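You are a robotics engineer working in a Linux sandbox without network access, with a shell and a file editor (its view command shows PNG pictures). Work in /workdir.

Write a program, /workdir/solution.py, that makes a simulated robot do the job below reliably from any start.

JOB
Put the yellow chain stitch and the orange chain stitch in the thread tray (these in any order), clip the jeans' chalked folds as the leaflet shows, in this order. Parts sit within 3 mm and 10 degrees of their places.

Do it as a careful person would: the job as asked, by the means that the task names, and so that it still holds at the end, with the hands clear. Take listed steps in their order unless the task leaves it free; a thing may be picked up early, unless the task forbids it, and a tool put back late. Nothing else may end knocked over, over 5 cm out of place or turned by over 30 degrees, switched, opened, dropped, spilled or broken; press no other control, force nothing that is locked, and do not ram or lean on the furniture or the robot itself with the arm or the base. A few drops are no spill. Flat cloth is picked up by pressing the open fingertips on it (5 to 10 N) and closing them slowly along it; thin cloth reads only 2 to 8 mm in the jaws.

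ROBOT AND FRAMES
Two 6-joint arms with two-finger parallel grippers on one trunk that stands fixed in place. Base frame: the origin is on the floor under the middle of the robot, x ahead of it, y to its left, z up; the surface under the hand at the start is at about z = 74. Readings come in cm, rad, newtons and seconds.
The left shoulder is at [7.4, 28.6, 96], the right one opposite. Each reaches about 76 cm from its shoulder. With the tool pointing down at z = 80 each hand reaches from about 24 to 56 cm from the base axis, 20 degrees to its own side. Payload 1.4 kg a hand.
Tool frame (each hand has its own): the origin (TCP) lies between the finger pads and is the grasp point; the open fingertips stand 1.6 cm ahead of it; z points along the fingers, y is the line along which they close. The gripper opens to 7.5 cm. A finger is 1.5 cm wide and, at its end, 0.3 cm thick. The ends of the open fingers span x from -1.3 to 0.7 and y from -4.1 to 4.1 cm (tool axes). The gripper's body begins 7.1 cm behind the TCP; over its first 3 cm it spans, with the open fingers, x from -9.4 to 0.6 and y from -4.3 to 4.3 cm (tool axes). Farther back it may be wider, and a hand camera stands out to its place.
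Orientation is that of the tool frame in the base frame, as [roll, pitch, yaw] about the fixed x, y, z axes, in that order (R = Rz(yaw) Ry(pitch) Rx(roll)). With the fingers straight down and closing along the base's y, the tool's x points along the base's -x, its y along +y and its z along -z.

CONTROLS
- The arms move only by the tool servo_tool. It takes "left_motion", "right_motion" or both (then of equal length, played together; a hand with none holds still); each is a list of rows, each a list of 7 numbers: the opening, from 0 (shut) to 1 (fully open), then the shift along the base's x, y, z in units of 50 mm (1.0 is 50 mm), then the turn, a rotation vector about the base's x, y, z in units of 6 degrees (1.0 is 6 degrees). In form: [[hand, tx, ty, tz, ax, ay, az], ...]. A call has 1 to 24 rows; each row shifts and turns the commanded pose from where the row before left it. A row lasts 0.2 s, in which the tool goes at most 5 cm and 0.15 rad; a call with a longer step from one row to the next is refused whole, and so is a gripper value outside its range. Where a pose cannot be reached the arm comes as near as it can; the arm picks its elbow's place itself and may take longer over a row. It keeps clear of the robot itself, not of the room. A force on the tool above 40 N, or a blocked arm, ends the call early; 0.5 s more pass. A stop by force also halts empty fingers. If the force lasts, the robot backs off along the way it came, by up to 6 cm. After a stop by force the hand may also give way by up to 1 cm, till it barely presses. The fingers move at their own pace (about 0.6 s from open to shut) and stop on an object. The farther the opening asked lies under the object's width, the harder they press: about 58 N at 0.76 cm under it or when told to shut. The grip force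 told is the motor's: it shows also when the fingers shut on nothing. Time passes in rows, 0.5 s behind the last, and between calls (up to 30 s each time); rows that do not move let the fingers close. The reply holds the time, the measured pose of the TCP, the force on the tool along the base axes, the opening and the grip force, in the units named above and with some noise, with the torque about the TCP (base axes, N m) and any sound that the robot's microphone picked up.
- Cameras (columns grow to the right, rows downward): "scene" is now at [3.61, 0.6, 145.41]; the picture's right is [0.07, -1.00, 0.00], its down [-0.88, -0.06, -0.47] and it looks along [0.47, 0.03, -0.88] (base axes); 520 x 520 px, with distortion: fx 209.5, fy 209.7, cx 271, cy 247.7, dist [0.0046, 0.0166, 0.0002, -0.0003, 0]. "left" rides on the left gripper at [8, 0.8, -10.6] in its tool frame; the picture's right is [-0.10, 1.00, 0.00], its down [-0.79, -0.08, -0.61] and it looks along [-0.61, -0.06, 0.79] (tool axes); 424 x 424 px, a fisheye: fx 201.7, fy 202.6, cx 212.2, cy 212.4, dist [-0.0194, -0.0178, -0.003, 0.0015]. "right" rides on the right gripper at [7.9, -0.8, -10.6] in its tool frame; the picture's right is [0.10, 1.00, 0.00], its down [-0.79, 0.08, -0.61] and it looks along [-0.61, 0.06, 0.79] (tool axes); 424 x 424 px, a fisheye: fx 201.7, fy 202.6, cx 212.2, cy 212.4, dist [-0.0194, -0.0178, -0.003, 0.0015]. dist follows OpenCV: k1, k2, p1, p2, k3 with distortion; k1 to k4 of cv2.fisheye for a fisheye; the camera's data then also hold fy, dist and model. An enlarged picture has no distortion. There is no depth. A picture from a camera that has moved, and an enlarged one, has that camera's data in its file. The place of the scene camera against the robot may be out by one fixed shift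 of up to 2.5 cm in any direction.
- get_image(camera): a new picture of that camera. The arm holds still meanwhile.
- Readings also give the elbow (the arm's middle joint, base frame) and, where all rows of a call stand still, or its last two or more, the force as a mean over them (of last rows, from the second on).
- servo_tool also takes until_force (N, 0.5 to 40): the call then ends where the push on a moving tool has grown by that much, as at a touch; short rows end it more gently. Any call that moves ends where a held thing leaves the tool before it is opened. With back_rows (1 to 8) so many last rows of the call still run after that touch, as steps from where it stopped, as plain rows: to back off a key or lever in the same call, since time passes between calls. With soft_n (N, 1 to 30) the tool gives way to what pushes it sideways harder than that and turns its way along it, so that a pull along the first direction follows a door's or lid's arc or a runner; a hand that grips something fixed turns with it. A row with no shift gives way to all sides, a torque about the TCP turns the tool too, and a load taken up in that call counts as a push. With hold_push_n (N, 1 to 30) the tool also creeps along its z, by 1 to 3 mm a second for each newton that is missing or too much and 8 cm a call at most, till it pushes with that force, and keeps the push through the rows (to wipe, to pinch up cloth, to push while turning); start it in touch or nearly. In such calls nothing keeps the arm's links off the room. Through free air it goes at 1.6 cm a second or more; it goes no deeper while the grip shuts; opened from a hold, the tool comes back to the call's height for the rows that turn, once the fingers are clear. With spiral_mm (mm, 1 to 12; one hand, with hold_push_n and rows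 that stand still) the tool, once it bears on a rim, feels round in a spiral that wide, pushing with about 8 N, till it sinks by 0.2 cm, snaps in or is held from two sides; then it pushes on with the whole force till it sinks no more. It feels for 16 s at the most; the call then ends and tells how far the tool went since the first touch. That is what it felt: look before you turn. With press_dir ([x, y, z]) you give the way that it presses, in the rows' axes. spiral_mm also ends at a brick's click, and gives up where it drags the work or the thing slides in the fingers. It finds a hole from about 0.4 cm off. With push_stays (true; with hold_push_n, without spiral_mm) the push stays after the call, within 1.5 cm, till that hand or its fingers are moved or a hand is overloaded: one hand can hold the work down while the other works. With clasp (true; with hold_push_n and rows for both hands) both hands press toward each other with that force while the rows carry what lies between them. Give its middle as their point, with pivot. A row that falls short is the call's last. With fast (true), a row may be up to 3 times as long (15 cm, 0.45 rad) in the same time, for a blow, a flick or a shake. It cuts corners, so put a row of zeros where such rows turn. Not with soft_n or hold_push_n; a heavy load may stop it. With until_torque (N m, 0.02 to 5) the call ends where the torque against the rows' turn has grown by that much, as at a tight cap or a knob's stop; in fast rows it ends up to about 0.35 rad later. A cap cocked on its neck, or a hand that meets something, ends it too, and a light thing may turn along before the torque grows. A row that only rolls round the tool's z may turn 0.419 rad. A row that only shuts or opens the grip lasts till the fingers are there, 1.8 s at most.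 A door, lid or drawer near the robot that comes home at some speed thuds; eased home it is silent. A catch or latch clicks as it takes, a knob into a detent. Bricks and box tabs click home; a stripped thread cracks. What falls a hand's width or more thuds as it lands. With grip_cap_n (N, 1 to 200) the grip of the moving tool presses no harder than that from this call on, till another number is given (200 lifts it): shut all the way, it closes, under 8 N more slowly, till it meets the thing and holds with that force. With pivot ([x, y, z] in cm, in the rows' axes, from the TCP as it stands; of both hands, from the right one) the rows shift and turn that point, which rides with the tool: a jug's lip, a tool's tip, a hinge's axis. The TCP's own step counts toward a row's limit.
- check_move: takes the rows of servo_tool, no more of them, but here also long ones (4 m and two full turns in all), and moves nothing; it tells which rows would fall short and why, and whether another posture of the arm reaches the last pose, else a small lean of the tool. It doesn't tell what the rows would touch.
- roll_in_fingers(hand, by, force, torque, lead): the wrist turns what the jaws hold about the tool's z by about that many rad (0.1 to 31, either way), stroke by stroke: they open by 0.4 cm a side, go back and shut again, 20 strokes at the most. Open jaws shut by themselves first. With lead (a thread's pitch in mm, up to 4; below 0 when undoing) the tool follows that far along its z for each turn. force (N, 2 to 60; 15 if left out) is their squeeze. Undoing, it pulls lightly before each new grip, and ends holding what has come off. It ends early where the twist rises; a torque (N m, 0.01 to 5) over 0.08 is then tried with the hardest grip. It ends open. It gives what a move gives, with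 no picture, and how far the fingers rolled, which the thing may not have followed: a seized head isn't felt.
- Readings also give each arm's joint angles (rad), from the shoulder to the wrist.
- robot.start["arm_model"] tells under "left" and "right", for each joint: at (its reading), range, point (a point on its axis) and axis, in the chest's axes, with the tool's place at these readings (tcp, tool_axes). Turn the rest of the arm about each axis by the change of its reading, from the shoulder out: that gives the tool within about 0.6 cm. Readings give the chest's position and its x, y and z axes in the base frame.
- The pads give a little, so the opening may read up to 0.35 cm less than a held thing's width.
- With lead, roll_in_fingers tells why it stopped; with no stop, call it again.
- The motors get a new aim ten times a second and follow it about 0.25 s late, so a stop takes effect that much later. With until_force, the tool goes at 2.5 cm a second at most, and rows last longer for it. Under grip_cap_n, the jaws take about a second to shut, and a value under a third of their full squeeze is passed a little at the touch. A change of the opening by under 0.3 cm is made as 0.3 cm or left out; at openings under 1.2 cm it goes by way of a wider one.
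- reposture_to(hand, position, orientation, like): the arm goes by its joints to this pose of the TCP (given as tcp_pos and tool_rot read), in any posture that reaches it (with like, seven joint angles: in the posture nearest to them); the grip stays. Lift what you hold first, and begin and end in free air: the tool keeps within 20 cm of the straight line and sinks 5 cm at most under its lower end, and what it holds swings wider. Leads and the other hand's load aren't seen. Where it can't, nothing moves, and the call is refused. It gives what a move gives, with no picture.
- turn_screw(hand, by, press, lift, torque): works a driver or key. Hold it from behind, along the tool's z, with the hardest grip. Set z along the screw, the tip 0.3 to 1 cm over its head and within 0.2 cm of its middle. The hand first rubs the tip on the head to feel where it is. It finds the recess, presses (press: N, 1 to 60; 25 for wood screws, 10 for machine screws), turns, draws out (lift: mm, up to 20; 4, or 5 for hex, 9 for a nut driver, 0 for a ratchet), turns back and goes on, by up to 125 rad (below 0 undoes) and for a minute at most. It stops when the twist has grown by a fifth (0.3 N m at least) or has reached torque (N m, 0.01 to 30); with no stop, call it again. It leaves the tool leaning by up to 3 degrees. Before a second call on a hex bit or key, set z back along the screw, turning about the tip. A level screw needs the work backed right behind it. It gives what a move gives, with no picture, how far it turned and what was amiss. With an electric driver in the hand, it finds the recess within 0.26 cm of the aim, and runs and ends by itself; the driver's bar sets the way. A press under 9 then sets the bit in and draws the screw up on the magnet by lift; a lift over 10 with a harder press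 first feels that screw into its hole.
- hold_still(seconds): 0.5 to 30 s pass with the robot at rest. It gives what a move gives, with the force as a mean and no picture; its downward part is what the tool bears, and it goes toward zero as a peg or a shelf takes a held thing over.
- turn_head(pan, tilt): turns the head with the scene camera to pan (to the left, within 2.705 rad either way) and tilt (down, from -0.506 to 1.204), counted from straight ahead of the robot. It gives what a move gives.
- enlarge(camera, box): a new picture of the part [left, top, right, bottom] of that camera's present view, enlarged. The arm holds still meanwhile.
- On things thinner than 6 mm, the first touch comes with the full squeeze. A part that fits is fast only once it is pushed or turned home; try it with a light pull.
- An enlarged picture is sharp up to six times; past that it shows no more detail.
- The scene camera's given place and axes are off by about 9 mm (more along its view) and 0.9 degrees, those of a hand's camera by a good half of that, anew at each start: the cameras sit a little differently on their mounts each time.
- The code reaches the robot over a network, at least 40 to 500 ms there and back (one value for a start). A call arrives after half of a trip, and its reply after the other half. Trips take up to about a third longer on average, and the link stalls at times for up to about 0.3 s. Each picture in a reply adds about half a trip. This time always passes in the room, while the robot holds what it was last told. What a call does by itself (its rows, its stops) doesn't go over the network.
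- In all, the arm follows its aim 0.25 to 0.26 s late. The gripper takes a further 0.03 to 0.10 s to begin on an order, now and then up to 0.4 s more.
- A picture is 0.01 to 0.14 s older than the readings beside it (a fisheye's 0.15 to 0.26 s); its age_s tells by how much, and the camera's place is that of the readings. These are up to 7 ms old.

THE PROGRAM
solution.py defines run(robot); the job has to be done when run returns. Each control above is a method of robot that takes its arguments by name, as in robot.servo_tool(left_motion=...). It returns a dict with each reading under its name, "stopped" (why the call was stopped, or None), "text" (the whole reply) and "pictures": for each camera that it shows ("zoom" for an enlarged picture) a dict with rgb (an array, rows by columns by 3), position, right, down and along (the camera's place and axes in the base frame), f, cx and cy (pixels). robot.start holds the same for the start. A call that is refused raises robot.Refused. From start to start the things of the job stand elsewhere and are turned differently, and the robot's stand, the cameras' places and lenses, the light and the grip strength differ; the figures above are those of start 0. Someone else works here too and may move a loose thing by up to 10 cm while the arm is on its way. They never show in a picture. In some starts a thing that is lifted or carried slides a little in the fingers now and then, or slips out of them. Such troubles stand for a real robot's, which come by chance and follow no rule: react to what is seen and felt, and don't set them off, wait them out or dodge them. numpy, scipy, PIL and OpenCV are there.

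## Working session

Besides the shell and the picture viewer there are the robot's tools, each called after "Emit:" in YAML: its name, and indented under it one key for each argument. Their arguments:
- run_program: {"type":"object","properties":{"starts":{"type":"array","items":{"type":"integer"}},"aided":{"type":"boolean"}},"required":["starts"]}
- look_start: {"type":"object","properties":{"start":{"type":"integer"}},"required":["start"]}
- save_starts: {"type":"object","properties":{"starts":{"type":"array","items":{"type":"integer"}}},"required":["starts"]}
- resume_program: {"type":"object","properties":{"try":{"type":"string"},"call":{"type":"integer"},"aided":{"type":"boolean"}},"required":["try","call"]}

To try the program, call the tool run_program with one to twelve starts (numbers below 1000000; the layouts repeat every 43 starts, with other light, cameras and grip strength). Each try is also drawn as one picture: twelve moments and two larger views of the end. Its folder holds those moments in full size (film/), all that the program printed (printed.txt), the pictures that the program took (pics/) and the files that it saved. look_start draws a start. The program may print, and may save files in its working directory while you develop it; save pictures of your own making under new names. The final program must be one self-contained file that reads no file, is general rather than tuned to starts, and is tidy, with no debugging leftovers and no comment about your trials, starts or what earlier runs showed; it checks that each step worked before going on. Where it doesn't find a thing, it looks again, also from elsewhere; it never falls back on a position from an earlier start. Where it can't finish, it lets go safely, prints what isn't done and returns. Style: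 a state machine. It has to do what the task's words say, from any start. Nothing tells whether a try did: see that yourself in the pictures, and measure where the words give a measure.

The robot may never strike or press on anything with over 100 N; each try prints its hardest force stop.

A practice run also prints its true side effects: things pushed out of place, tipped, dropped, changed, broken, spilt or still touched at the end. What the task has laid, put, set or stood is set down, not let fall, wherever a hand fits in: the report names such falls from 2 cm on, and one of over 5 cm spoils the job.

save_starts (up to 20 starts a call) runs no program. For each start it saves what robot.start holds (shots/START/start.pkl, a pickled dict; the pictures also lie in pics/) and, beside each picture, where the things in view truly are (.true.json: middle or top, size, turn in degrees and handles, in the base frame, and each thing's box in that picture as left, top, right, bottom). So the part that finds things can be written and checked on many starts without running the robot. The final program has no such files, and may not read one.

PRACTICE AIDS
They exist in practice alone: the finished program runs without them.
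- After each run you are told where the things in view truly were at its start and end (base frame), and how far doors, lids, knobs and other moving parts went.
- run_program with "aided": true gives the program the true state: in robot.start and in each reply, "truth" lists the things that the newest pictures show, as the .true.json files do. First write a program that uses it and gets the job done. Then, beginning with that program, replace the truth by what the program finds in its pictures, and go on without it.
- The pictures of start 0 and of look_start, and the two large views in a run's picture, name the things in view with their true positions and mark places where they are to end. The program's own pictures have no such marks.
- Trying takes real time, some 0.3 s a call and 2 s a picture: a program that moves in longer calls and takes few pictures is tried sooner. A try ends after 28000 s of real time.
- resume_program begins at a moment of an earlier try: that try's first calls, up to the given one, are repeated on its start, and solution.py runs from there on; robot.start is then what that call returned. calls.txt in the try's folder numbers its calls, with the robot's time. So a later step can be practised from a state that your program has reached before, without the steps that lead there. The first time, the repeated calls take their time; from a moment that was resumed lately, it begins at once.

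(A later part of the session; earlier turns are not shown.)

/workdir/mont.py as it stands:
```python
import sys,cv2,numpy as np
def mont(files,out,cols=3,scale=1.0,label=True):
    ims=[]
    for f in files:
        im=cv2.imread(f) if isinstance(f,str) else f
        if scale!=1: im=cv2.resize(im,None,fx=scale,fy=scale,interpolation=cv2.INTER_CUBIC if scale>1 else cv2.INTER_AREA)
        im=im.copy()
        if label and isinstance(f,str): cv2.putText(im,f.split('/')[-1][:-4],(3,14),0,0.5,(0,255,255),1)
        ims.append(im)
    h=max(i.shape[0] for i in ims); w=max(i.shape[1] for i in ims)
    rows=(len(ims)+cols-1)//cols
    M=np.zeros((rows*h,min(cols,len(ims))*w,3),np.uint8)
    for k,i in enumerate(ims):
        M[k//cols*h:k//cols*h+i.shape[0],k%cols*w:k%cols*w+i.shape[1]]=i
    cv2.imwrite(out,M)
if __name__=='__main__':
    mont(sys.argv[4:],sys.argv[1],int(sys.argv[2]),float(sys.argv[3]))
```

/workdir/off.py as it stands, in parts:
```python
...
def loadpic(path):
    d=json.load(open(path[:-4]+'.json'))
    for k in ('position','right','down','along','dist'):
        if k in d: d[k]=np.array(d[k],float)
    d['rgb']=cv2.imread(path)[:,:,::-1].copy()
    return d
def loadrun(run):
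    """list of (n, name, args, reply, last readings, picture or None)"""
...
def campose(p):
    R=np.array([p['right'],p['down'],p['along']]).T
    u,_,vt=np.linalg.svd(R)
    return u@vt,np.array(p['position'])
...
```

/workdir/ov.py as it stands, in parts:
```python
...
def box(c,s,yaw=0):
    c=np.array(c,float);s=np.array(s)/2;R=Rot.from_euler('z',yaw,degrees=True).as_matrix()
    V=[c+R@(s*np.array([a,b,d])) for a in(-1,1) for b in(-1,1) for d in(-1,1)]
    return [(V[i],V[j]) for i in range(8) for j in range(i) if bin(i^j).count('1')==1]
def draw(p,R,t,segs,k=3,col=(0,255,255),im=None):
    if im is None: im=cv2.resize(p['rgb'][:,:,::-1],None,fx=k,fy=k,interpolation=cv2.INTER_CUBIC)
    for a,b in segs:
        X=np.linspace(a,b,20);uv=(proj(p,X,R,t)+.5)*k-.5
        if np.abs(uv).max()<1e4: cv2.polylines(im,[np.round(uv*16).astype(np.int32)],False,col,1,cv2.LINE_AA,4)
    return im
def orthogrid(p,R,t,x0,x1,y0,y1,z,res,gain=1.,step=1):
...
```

View /workdir/m1.png

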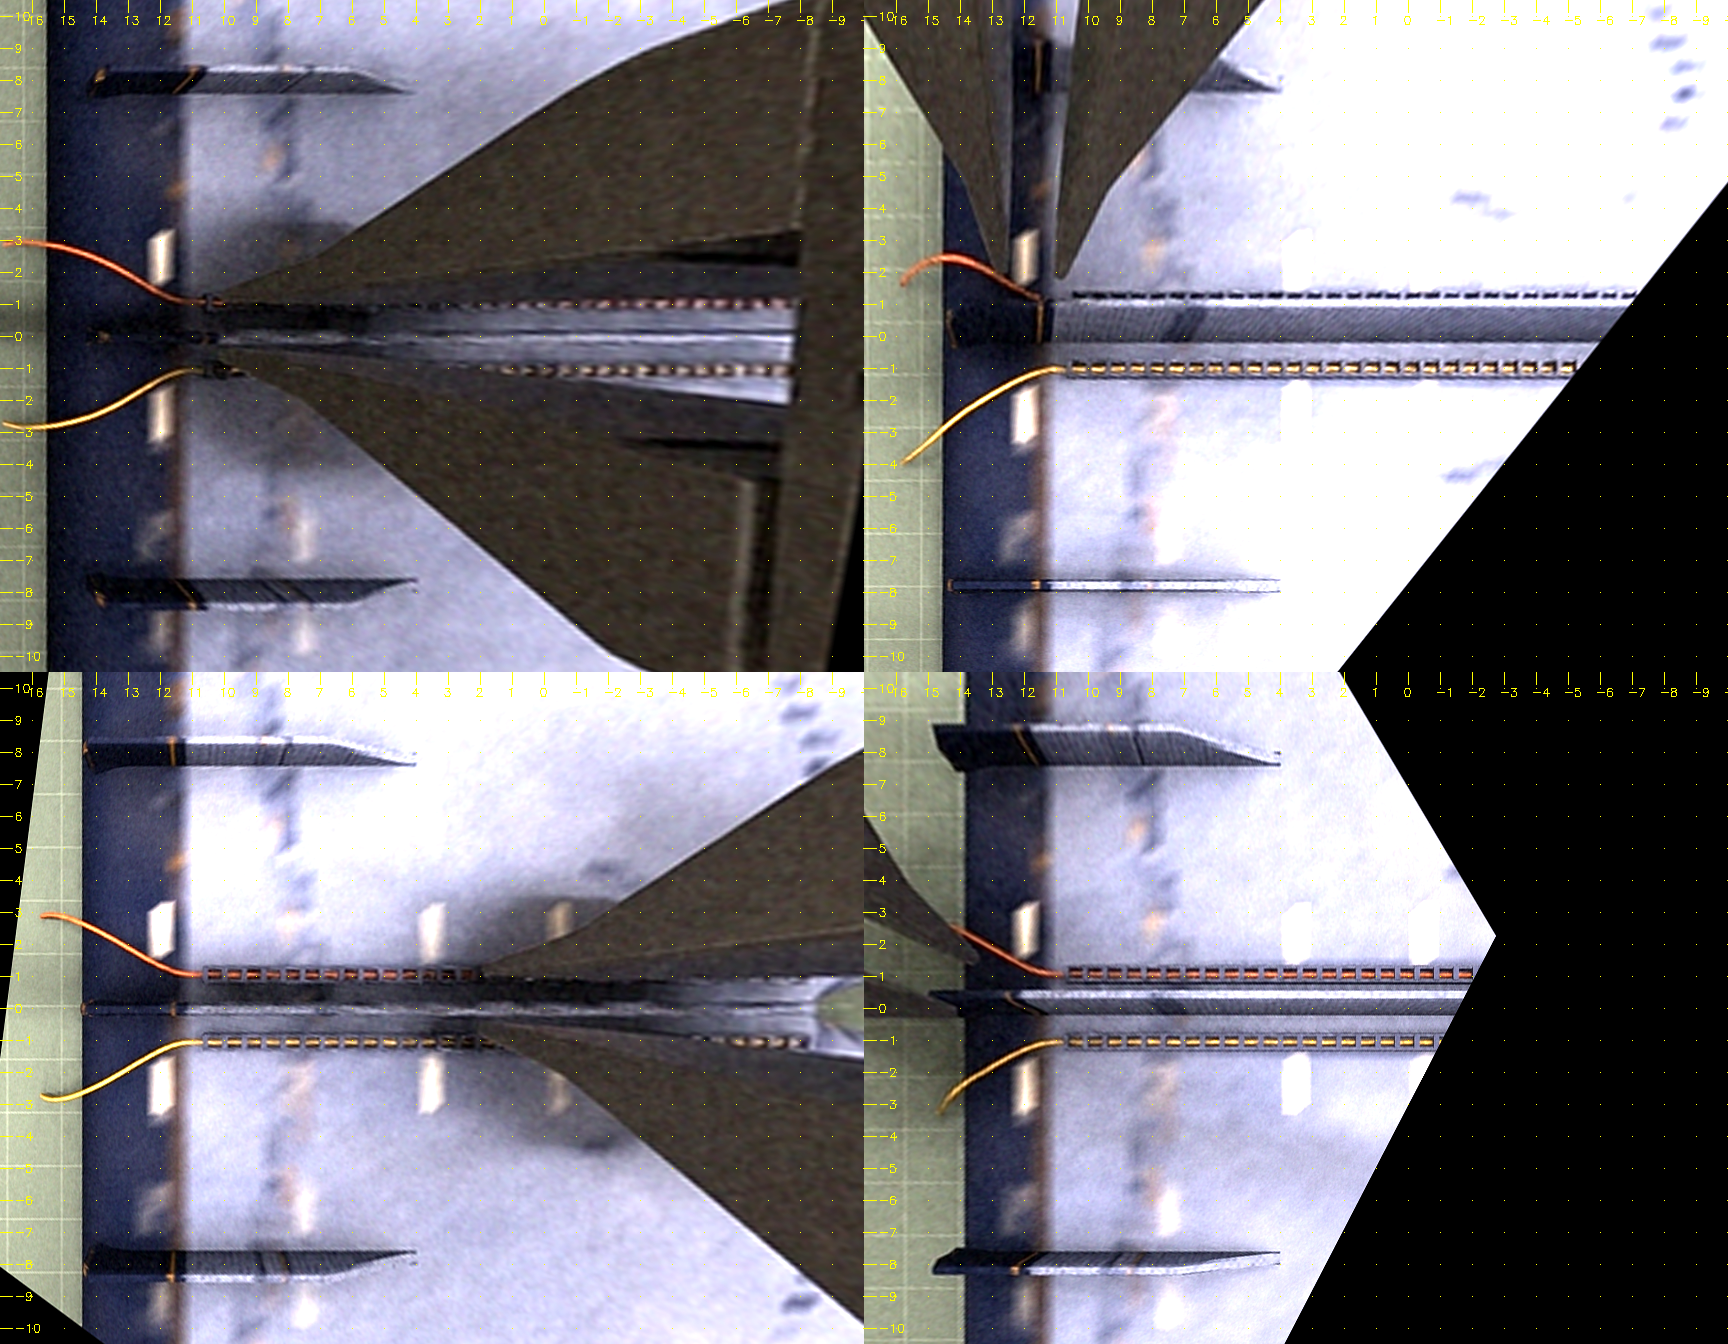

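```bash
cd /workdir; ls shots/1 shots/1/pics; python3 mont.py m1.png 4 1 $(for i in 0 1 2 3 4 5 6 7 8 9 10 11; do ls shots/$i/pics/*right.png; done); ls runs/008_start0/pics/*.png runs/009_start0/pics/*.png | tr '\n' ' '
```

```text
shots/1:
pics
start.pkl

shots/1/pics:
000_left.json
000_left.png
000_left.true.json
000_right.json
000_right.png
000_right.true.json
000_scene.json
000_scene.png
000_scene.true.json
runs/008_start0/pics/000_left.png runs/008_start0/pics/000_right.png runs/008_start0/pics/000_scene.png runs/008_start0/pics/007_zoom.png runs/008_start0/pics/009_zoom.png runs/008_start0/pics/012_zoom.png runs/008_start0/pics/019_zoom.png runs/008_start0/pics/021_zoom.png runs/008_start0/pics/025_zoom.png runs/008_start0/pics/029_zoom.png runs/008_start0/pics/031_zoom.png runs/008_start0/pics/033_zoom.png runs/008_start0/pics/039_zoom.png runs/008_start0/pics/042_zoom.png runs/008_start0/pics/044_zoom.png runs/008_start0/pics/050_zoom.png runs/008_start0/pics/052_zoom.png runs/008_start0/pics/056_zoom.png runs/008_start0/pics/060_zoom.png runs/008_start0/pics/062_zoom.png runs/008_start0/pics/064_zoom.png runs/008_start0/pics/067_zoom.png runs/008_start0/pics/068_zoom.png runs/008_start0/pics/069_zoom.png runs/009_start0/pics/031_zoom.png runs/009_start0/pics/034_zoom.png runs/009_start0/pics/036_zoom.png runs/009_start0/pics/039_zoom.png runs/009_start0/pics/041_zoom.png runs/009_start0/pics/043_zoom.png runs/009_start0/pics/049_left.png runs/009_start0/pics/050_zoom.png 
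```

View /workdir/m1.png

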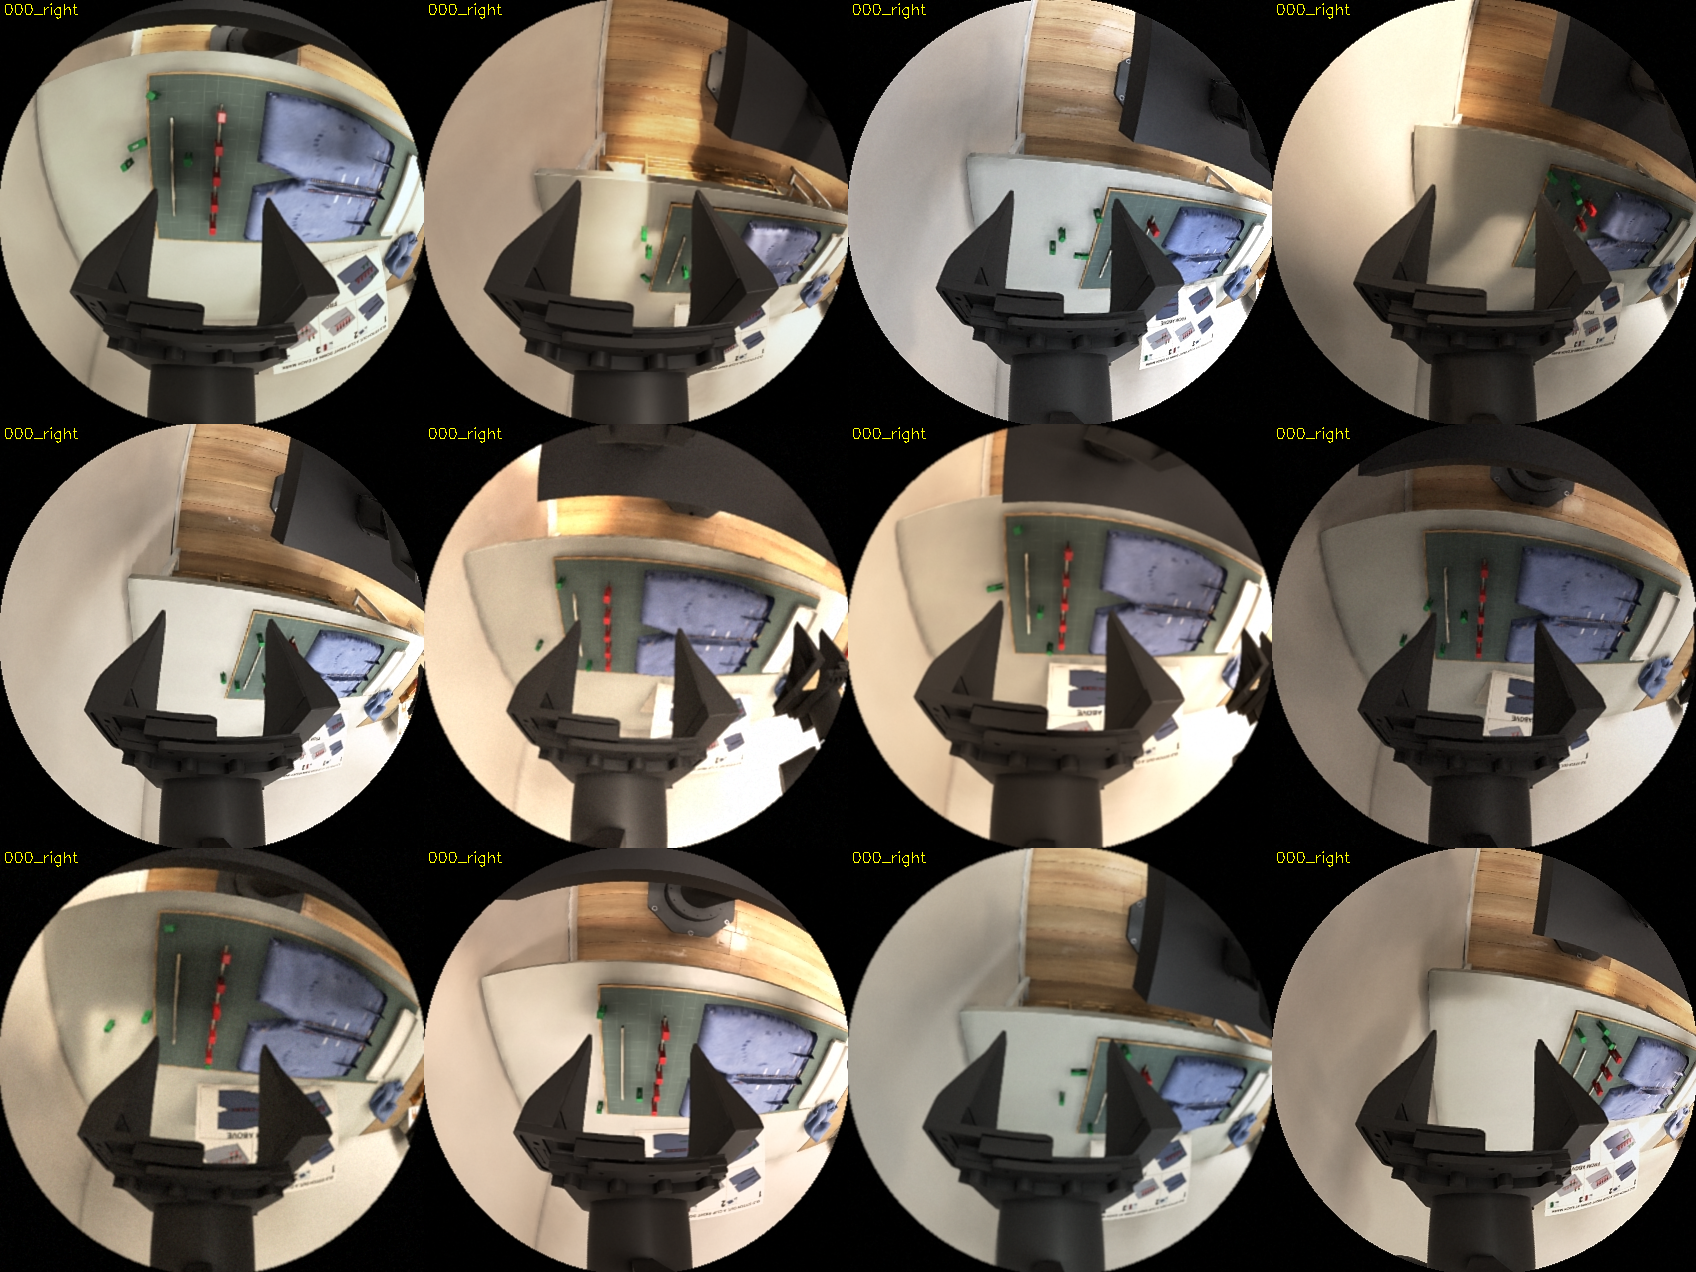

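```bash
cd /workdir; P=runs/008_start0/pics; python3 mont.py m1.png 4 1 $P/007_zoom.png $P/009_zoom.png $P/012_zoom.png $P/019_zoom.png $P/021_zoom.png $P/025_zoom.png $P/031_zoom.png $P/039_zoom.png $P/042_zoom.png $P/044_zoom.png $P/056_zoom.png $P/062_zoom.png; cat $P/021_zoom.json; python3 - <<'E'
import pickle,numpy as np
from scipy.spatial.transform import Rotation as Rot
np.set_printoptions(precision=2,suppress=True,linewidth=200)
for s in range(12):
    d=pickle.load(open(f'shots/{s}/start.pkl','rb'))
    o=[]
    for h in('left','right'):
        p=d['pictures'][h];R=Rot.from_euler('xyz',d[h+'_tool_rot']).as_matrix()
        o+=[np.array(d[h+'_tcp_pos']),R.T@(np.array(p['position'])-d[h+'_tcp_pos']),R.T@p['along'],round(p['f'])]
    print(s,*o,d['head pan, tilt'] if 'head pan, tilt' in d else '')
print(d.keys())
E
```

```text
{"position": [40.47, -2.4, 93.12], "right": [-0.9885, -0.1258, -0.0835], "down": [-0.1455, 0.6468, 0.7486], "along": [-0.0402, 0.7521, -0.6578], "f": 867.9, "cx": 212.7, "cy": 411.0, "age_s": 0.245}0 [26.91  4.91 97.33] [  7.95   0.74 -10.55] [-0.61 -0.06  0.79] 202 [ 34.01 -20.07  97.27] [  7.99  -0.75 -10.76] [-0.61  0.06  0.79] 202 [0.072, 1.08]
1 [27.21  2.96 97.34] [  7.98   0.78 -10.57] [-0.61 -0.06  0.79] 202 [ 18.84 -52.57  97.21] [  7.9   -0.76 -10.76] [-0.61  0.06  0.79] 202 [-0.257, 0.988]
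2 [27.3   1.83 97.34] [  7.9    0.84 -10.54] [-0.61 -0.06  0.79] 202 [ 19.03 -52.68  97.34] [  7.96  -0.82 -10.77] [-0.61  0.06  0.79] 202 [-0.206, 0.953]
3 [26.99  4.39 97.34] [  8.06   0.78 -10.54] [-0.61 -0.06  0.79] 202 [ 22.37 -50.   100.34] [  7.93  -0.73 -10.78] [-0.61  0.06  0.79] 202 [-0.08, 1.121]
4 [26.85  5.02 97.31] [  7.99   0.84 -10.53] [-0.61 -0.06  0.79] 202 [ 20.21 -51.87 101.53] [  7.92  -0.77 -10.75] [-0.61  0.06  0.79] 202 [-0.11, 1.044]
5 [27.09 -3.06 97.36] [  7.87   0.82 -10.55] [-0.61 -0.06  0.79] 202 [ 25.96 -29.64 102.03] [  7.97  -0.81 -10.75] [-0.61  0.06  0.79] 202 [-0.188, 1.037]
6 [26.94 -4.05 97.42] [  7.98   0.86 -10.56] [-0.61 -0.06  0.79] 202 [ 23.6  -36.04 101.82] [  7.93  -0.81 -10.75] [-0.61  0.06  0.79] 202 [-0.232, 1.138]
7 [ 26.47   6.41 101.31] [  7.86   0.82 -10.54] [-0.61 -0.06  0.79] 202 [ 30.94 -24.41 102.1 ] [  7.94  -0.83 -10.74] [-0.61  0.06  0.79] 202 [-0.023, 1.037]
8 [ 26.41   6.72 100.33] [  7.96   0.73 -10.57] [-0.61 -0.06  0.79] 202 [ 33.13 -21.22  99.53] [  8.    -0.74 -10.7 ] [-0.61  0.06  0.79] 202 [0.056, 1.112]
9 [31.95  9.73 97.22] [  7.86   0.81 -10.57] [-0.61 -0.06  0.79] 202 [ 32.29 -22.74  97.29] [  7.98  -0.82 -10.74] [-0.61  0.06  0.79] 202 [0.058, 1.03]
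10 [27.   -2.11 97.38] [  8.03   0.82 -10.55] [-0.61 -0.06  0.79] 202 [ 16.93 -53.47  97.28] [  7.87  -0.77 -10.77] [-0.61  0.06  0.79] 202 [-0.175, 1.091]
11 [30.99 12.86 97.36] [  7.87   0.77 -10.51] [-0.61 -0.06  0.79] 202 [ 24.42 -48.29  97.15] [  7.99  -0.78 -10.77] [-0.61  0.06  0.79] 202 [0.087, 0.916]
dict_keys(['stopped', 'text', 'time_s', 'left_tcp_pos', 'left_tool_rot', 'left_ft_force', 'left_ft_torque', 'left_grip_width', 'left_grasp_force', 'left_joint angles', 'left_elbow', 'right_tcp_pos', 'right_tool_rot', 'right_ft_force', 'right_ft_torque', 'right_grip_width', 'right_grasp_force', 'right_joint angles', 'right_elbow', 'chest position', 'chest axes', 'head pan, tilt', 'pictures', 'arm_model'])
```

View /workdir/m1.png

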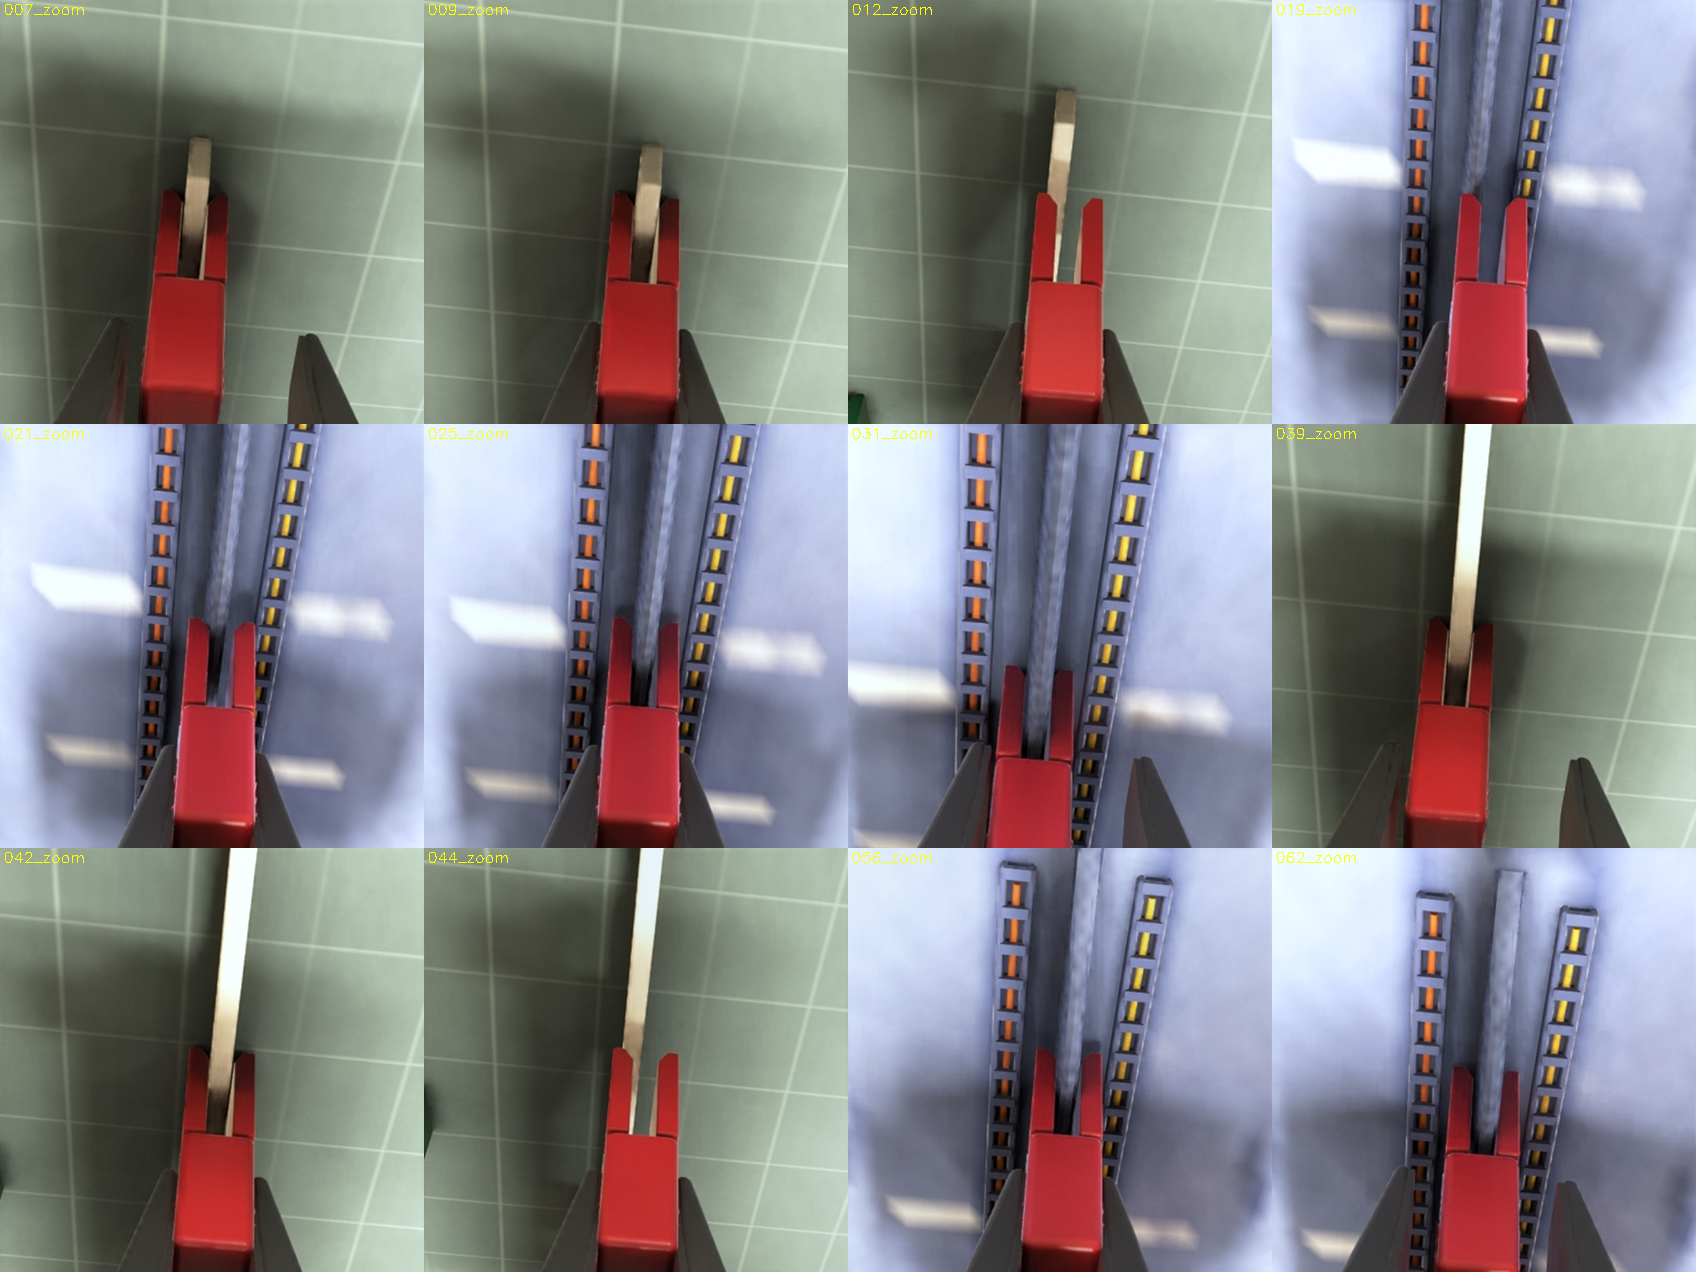

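```bash
cd /workdir; python3 - <<'E'
from ov import *
D=pickle.load(open('runs_004_start0_b.pkl','rb'))
ims=[]
for i in(18,31,17,0):
    x=D[i];ims.append(orthogrid(loadpic(x[1]),x[3],x[4],-40,50,-85,85,74,1/5,1.,10))
cv2.imwrite('m1.png',np.vstack([np.hstack(ims[:2]),np.hstack(ims[2:])]))
E
python3 mont.py m2.png 3 1 $(for i in 1 4 5 6 9 11; do ls shots/$i/pics/*scene.png; done)
```

```text
(no output)
```

View /workdir/m1.png

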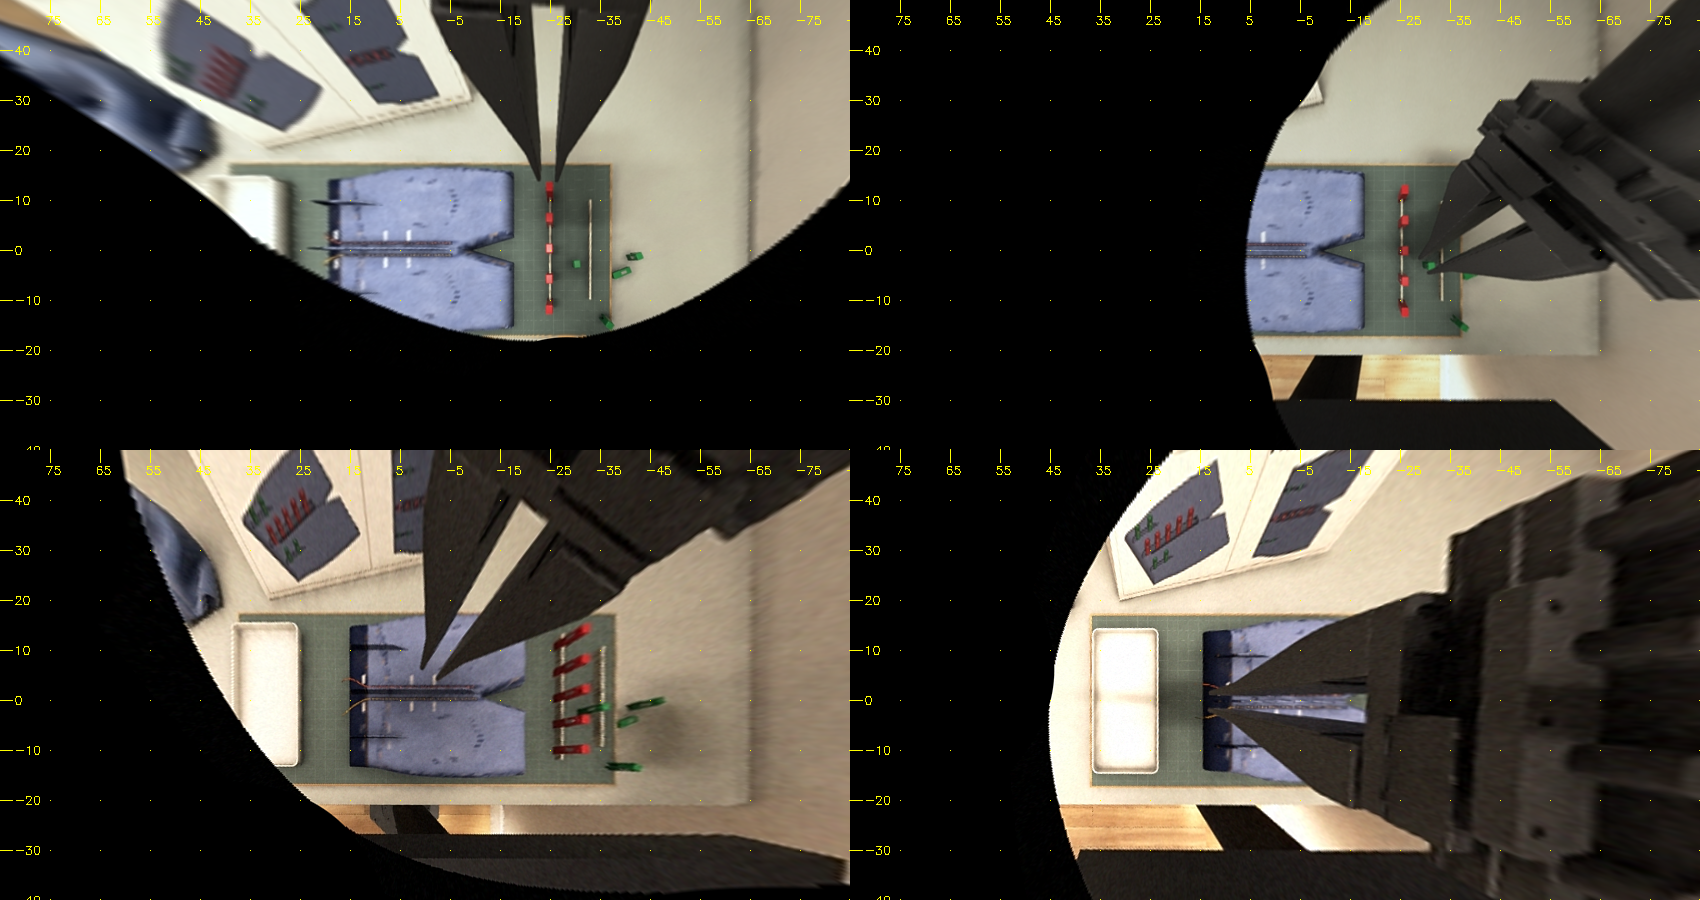

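View /workdir/m2.png

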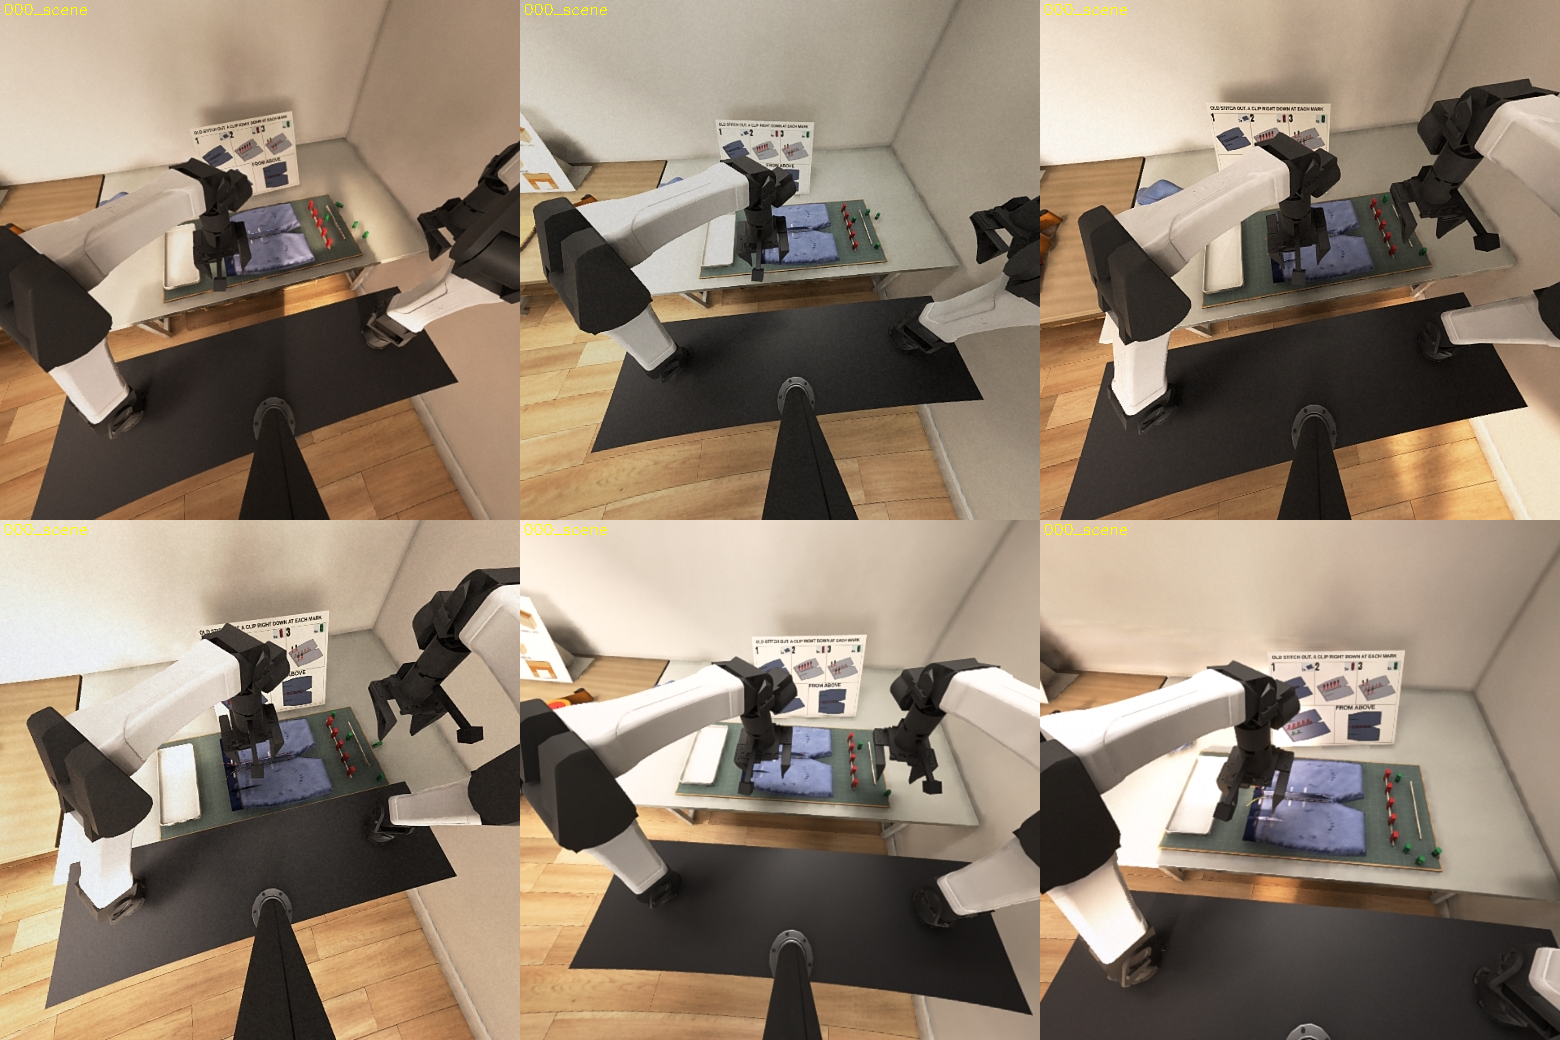

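```bash
cd /workdir; python3 - <<'E'
from off import *
for s,pts in((9,[(300,331),(520,338),(49,447),(512,494)]),(4,[(260,308),(411,296),(73,451),(462,399)]),(6,[(260,297),(330,280)])):
    p=loadpic(f'shots/{s}/pics/000_scene.png');R,t=campose(p)
    for u,v in pts:
        K=np.array([[p['f'],0,p['cx']],[0,p['fy'],p['cy']],[0,0,1]])
        n=cv2.undistortPoints(np.array([[[u,v]]],float),K,p['dist'])[0,0];d=R@np.r_[n,1]
        print(s,u,v,[(t+d*(z-t[2])/d[2]).round(1) for z in(85.6,89)])
import json
for s in range(12):
    T=json.load(open(f'shots/{s}/pics/000_scene.true.json'))['things']
    for h in('left','right'): T+=json.load(open(f'shots/{s}/pics/000_{h}.true.json'))['things']
    B=[t for t in T if 'board' in t['name']][0]['centre']
    print(s,B[:2],sorted({(round(t['centre'][0]-B[0],1),round(t['centre'][1]-B[1],1),t['yaw'],t['tilt'],t['foot_top_z'][1]) for t in T if 'green' in t['name']}))
E
```

```text
9 300 331 [array([15.1, -6.5, 85.6]), array([14.5, -6.1, 89. ])]
9 520 338 [array([ 17.4, -61.8,  85.6]), array([ 16.7, -58.3,  89. ])]
9 49 447 [array([-9.2, 44.7, 85.6]), array([-8.4, 42.2, 89. ])]
9 512 494 [array([ -9.8, -44.7,  85.6]), array([ -9. , -42.1,  89. ])]
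4 260 308 [array([18. ,  0.9, 85.6]), array([17.2,  0.8, 89. ])]
4 411 296 [array([ 16.6, -46.3,  85.6]), array([ 15.9, -43.7,  89. ])]
4 73 451 [array([-6.6, 42.9, 85.6]), array([-6. , 40.4, 89. ])]
4 462 399 [array([ -8.1, -45.8,  85.6]), array([ -7.4, -43.3,  89. ])]
6 260 297 [array([16.2, -1.9, 85.6]), array([15.4, -1.9, 89. ])]
6 330 280 [array([ 16.4, -21.6,  85.6]), array([ 15.6, -20.4,  89. ])]
0 [40.5, 6.0] [(-13.1, -35.3, 57.0, 0, 78.5), (-4.4, -38.9, 22.0, 90, 75.1), (-2.6, -29.7, -175.0, 0, 78.5), (-1.2, -40.8, -157.0, 0, 77.6)]
1 [50.5, -9.0] [(-9.4, -41.4, -2.0, 0, 77.6), (-3.7, -39.7, -22.0, 0, 77.6), (2.4, -29.4, 166.0, 0, 78.5), (9.3, -38.9, -53.0, 90, 75.1)]
2 [45.5, -4.0] [(-11.1, -38.1, -72.0, 0, 77.6), (-5.4, -44.8, 152.0, 0, 77.6), (-1.3, -46.4, -91.0, 0, 77.6), (2.4, -38.9, 176.0, 90, 75.1)]
3 [45.5, 1.0] [(-15.2, -36.8, -18.0, 0, 78.5), (-15.0, -31.5, -110.0, 0, 78.5), (-11.6, -29.4, -52.0, 0, 78.5), (10.1, -29.2, 43.0, 0, 78.5)]
4 [50.5, -4.0] [(-10.7, -33.9, 113.0, 0, 78.5), (3.3, -28.0, -170.0, 0, 78.5), (5.1, -39.7, -133.0, 0, 77.6), (6.9, -35.3, 180.0, 0, 78.5)]
5 [45.5, -9.0] [(-12.1, -34.8, -9.0, 0, 78.5), (6.7, -44.4, 45.0, 0, 77.6), (6.7, -35.5, 118.0, 0, 78.5), (12.1, -30.5, -166.0, 0, 78.5)]
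6 [35.5, -9.0] [(-14.1, -33.8, 14.0, 0, 78.5), (-1.6, -39.6, 66.0, 90, 75.3), (2.8, -29.8, -10.0, 0, 78.5), (13.0, -27.6, 65.0, 0, 78.5)]
7 [45.5, 1.0] [(-1.7, -36.3, -44.0, 0, 78.5), (1.0, -28.6, -147.0, 0, 78.5), (9.4, -44.3, 172.0, 0, 77.6), (11.2, -34.0, -20.0, 0, 78.5)]
8 [40.5, 6.0] [(-13.9, -34.2, 96.0, 0, 78.5), (3.5, -38.1, 94.0, 0, 77.6), (6.3, -46.8, -92.0, 0, 77.6), (12.8, -24.9, 2.0, 0, 78.5)]
9 [50.5, 6.0] [(-12.7, -36.0, 174.0, 0, 78.5), (5.8, -46.3, -18.0, 0, 77.6), (6.7, -28.6, -87.0, 0, 78.5), (13.1, -38.3, 90.0, 0, 77.6)]
10 [45.5, -9.0] [(-15.7, -31.3, 145.0, 0, 78.5), (-8.0, -39.5, 121.0, 90, 75.3), (-0.4, -42.7, -6.0, 0, 77.6), (10.9, -33.9, -134.0, 0, 78.5)]
11 [45.5, 6.0] [(-15.4, -31.0, 69.0, 0, 78.5), (-12.9, -35.6, -145.0, 0, 78.5), (-12.5, -28.2, 159.0, 0, 78.5), (9.7, -28.6, 54.0, 0, 78.5)]
```

```bash
cd /workdir; mkdir -p src; python3 - <<'E'
from ov import *
# finger outline in the camera frame, from pictures at known openings
L=[e for e in loadrun('runs/004_start0') if e[-1]]
ims=[]
for e in (L[36],L[62]):
    p=loadpic(e[-1]);h=e[2]['camera'];rd=e[4];w=rd[h+'_grip_width']
    Rt=Rot.from_euler('xyz',rd[h+'_tool_rot']).as_matrix();R,t=campose(p)
    R=Rt.T@R;t=Rt.T@(t-rd[h+'_tcp_pos']);print(h,w,t,R[:,2]);t=t+[-.16,.22,.47]
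    prof=[(1.6,.25,-.25),(-.4,.75,-2.2),(-2.4,1.7,-4.2),(-5.4,3.4,-7),(-7,3.4,-8)]
    S=[]
    for s in(-1,1):
        for a,b in zip(prof,prof[1:]):
            S+=[([.65,s*w/2,a[0]],[.65,s*w/2,b[0]]),([.65,s*(w/2+a[1]),a[0]],[.65,s*(w/2+b[1]),b[0]]),([a[2],s*w/2,a[0]],[b[2],s*w/2,b[0]])]
        S+=[([.65,s*w/2,a[0]],[.65,s*(w/2+a[1]),a[0]]) for a in prof]
    S+=box([-4.4,0,-8.6],[10,8.6,3])
    p['rgb']=np.clip(p['rgb']*1.5,0,255).astype(np.uint8)
    ims.append(draw(p,R,t,S,2))
cv2.imwrite('m1.png',np.hstack(ims))
E
```

```text
right 1.14 [  7.96  -0.78 -10.79] [-0.61  0.06  0.79]
right 1.14 [  8.02  -0.83 -10.73] [-0.61  0.06  0.79]
```

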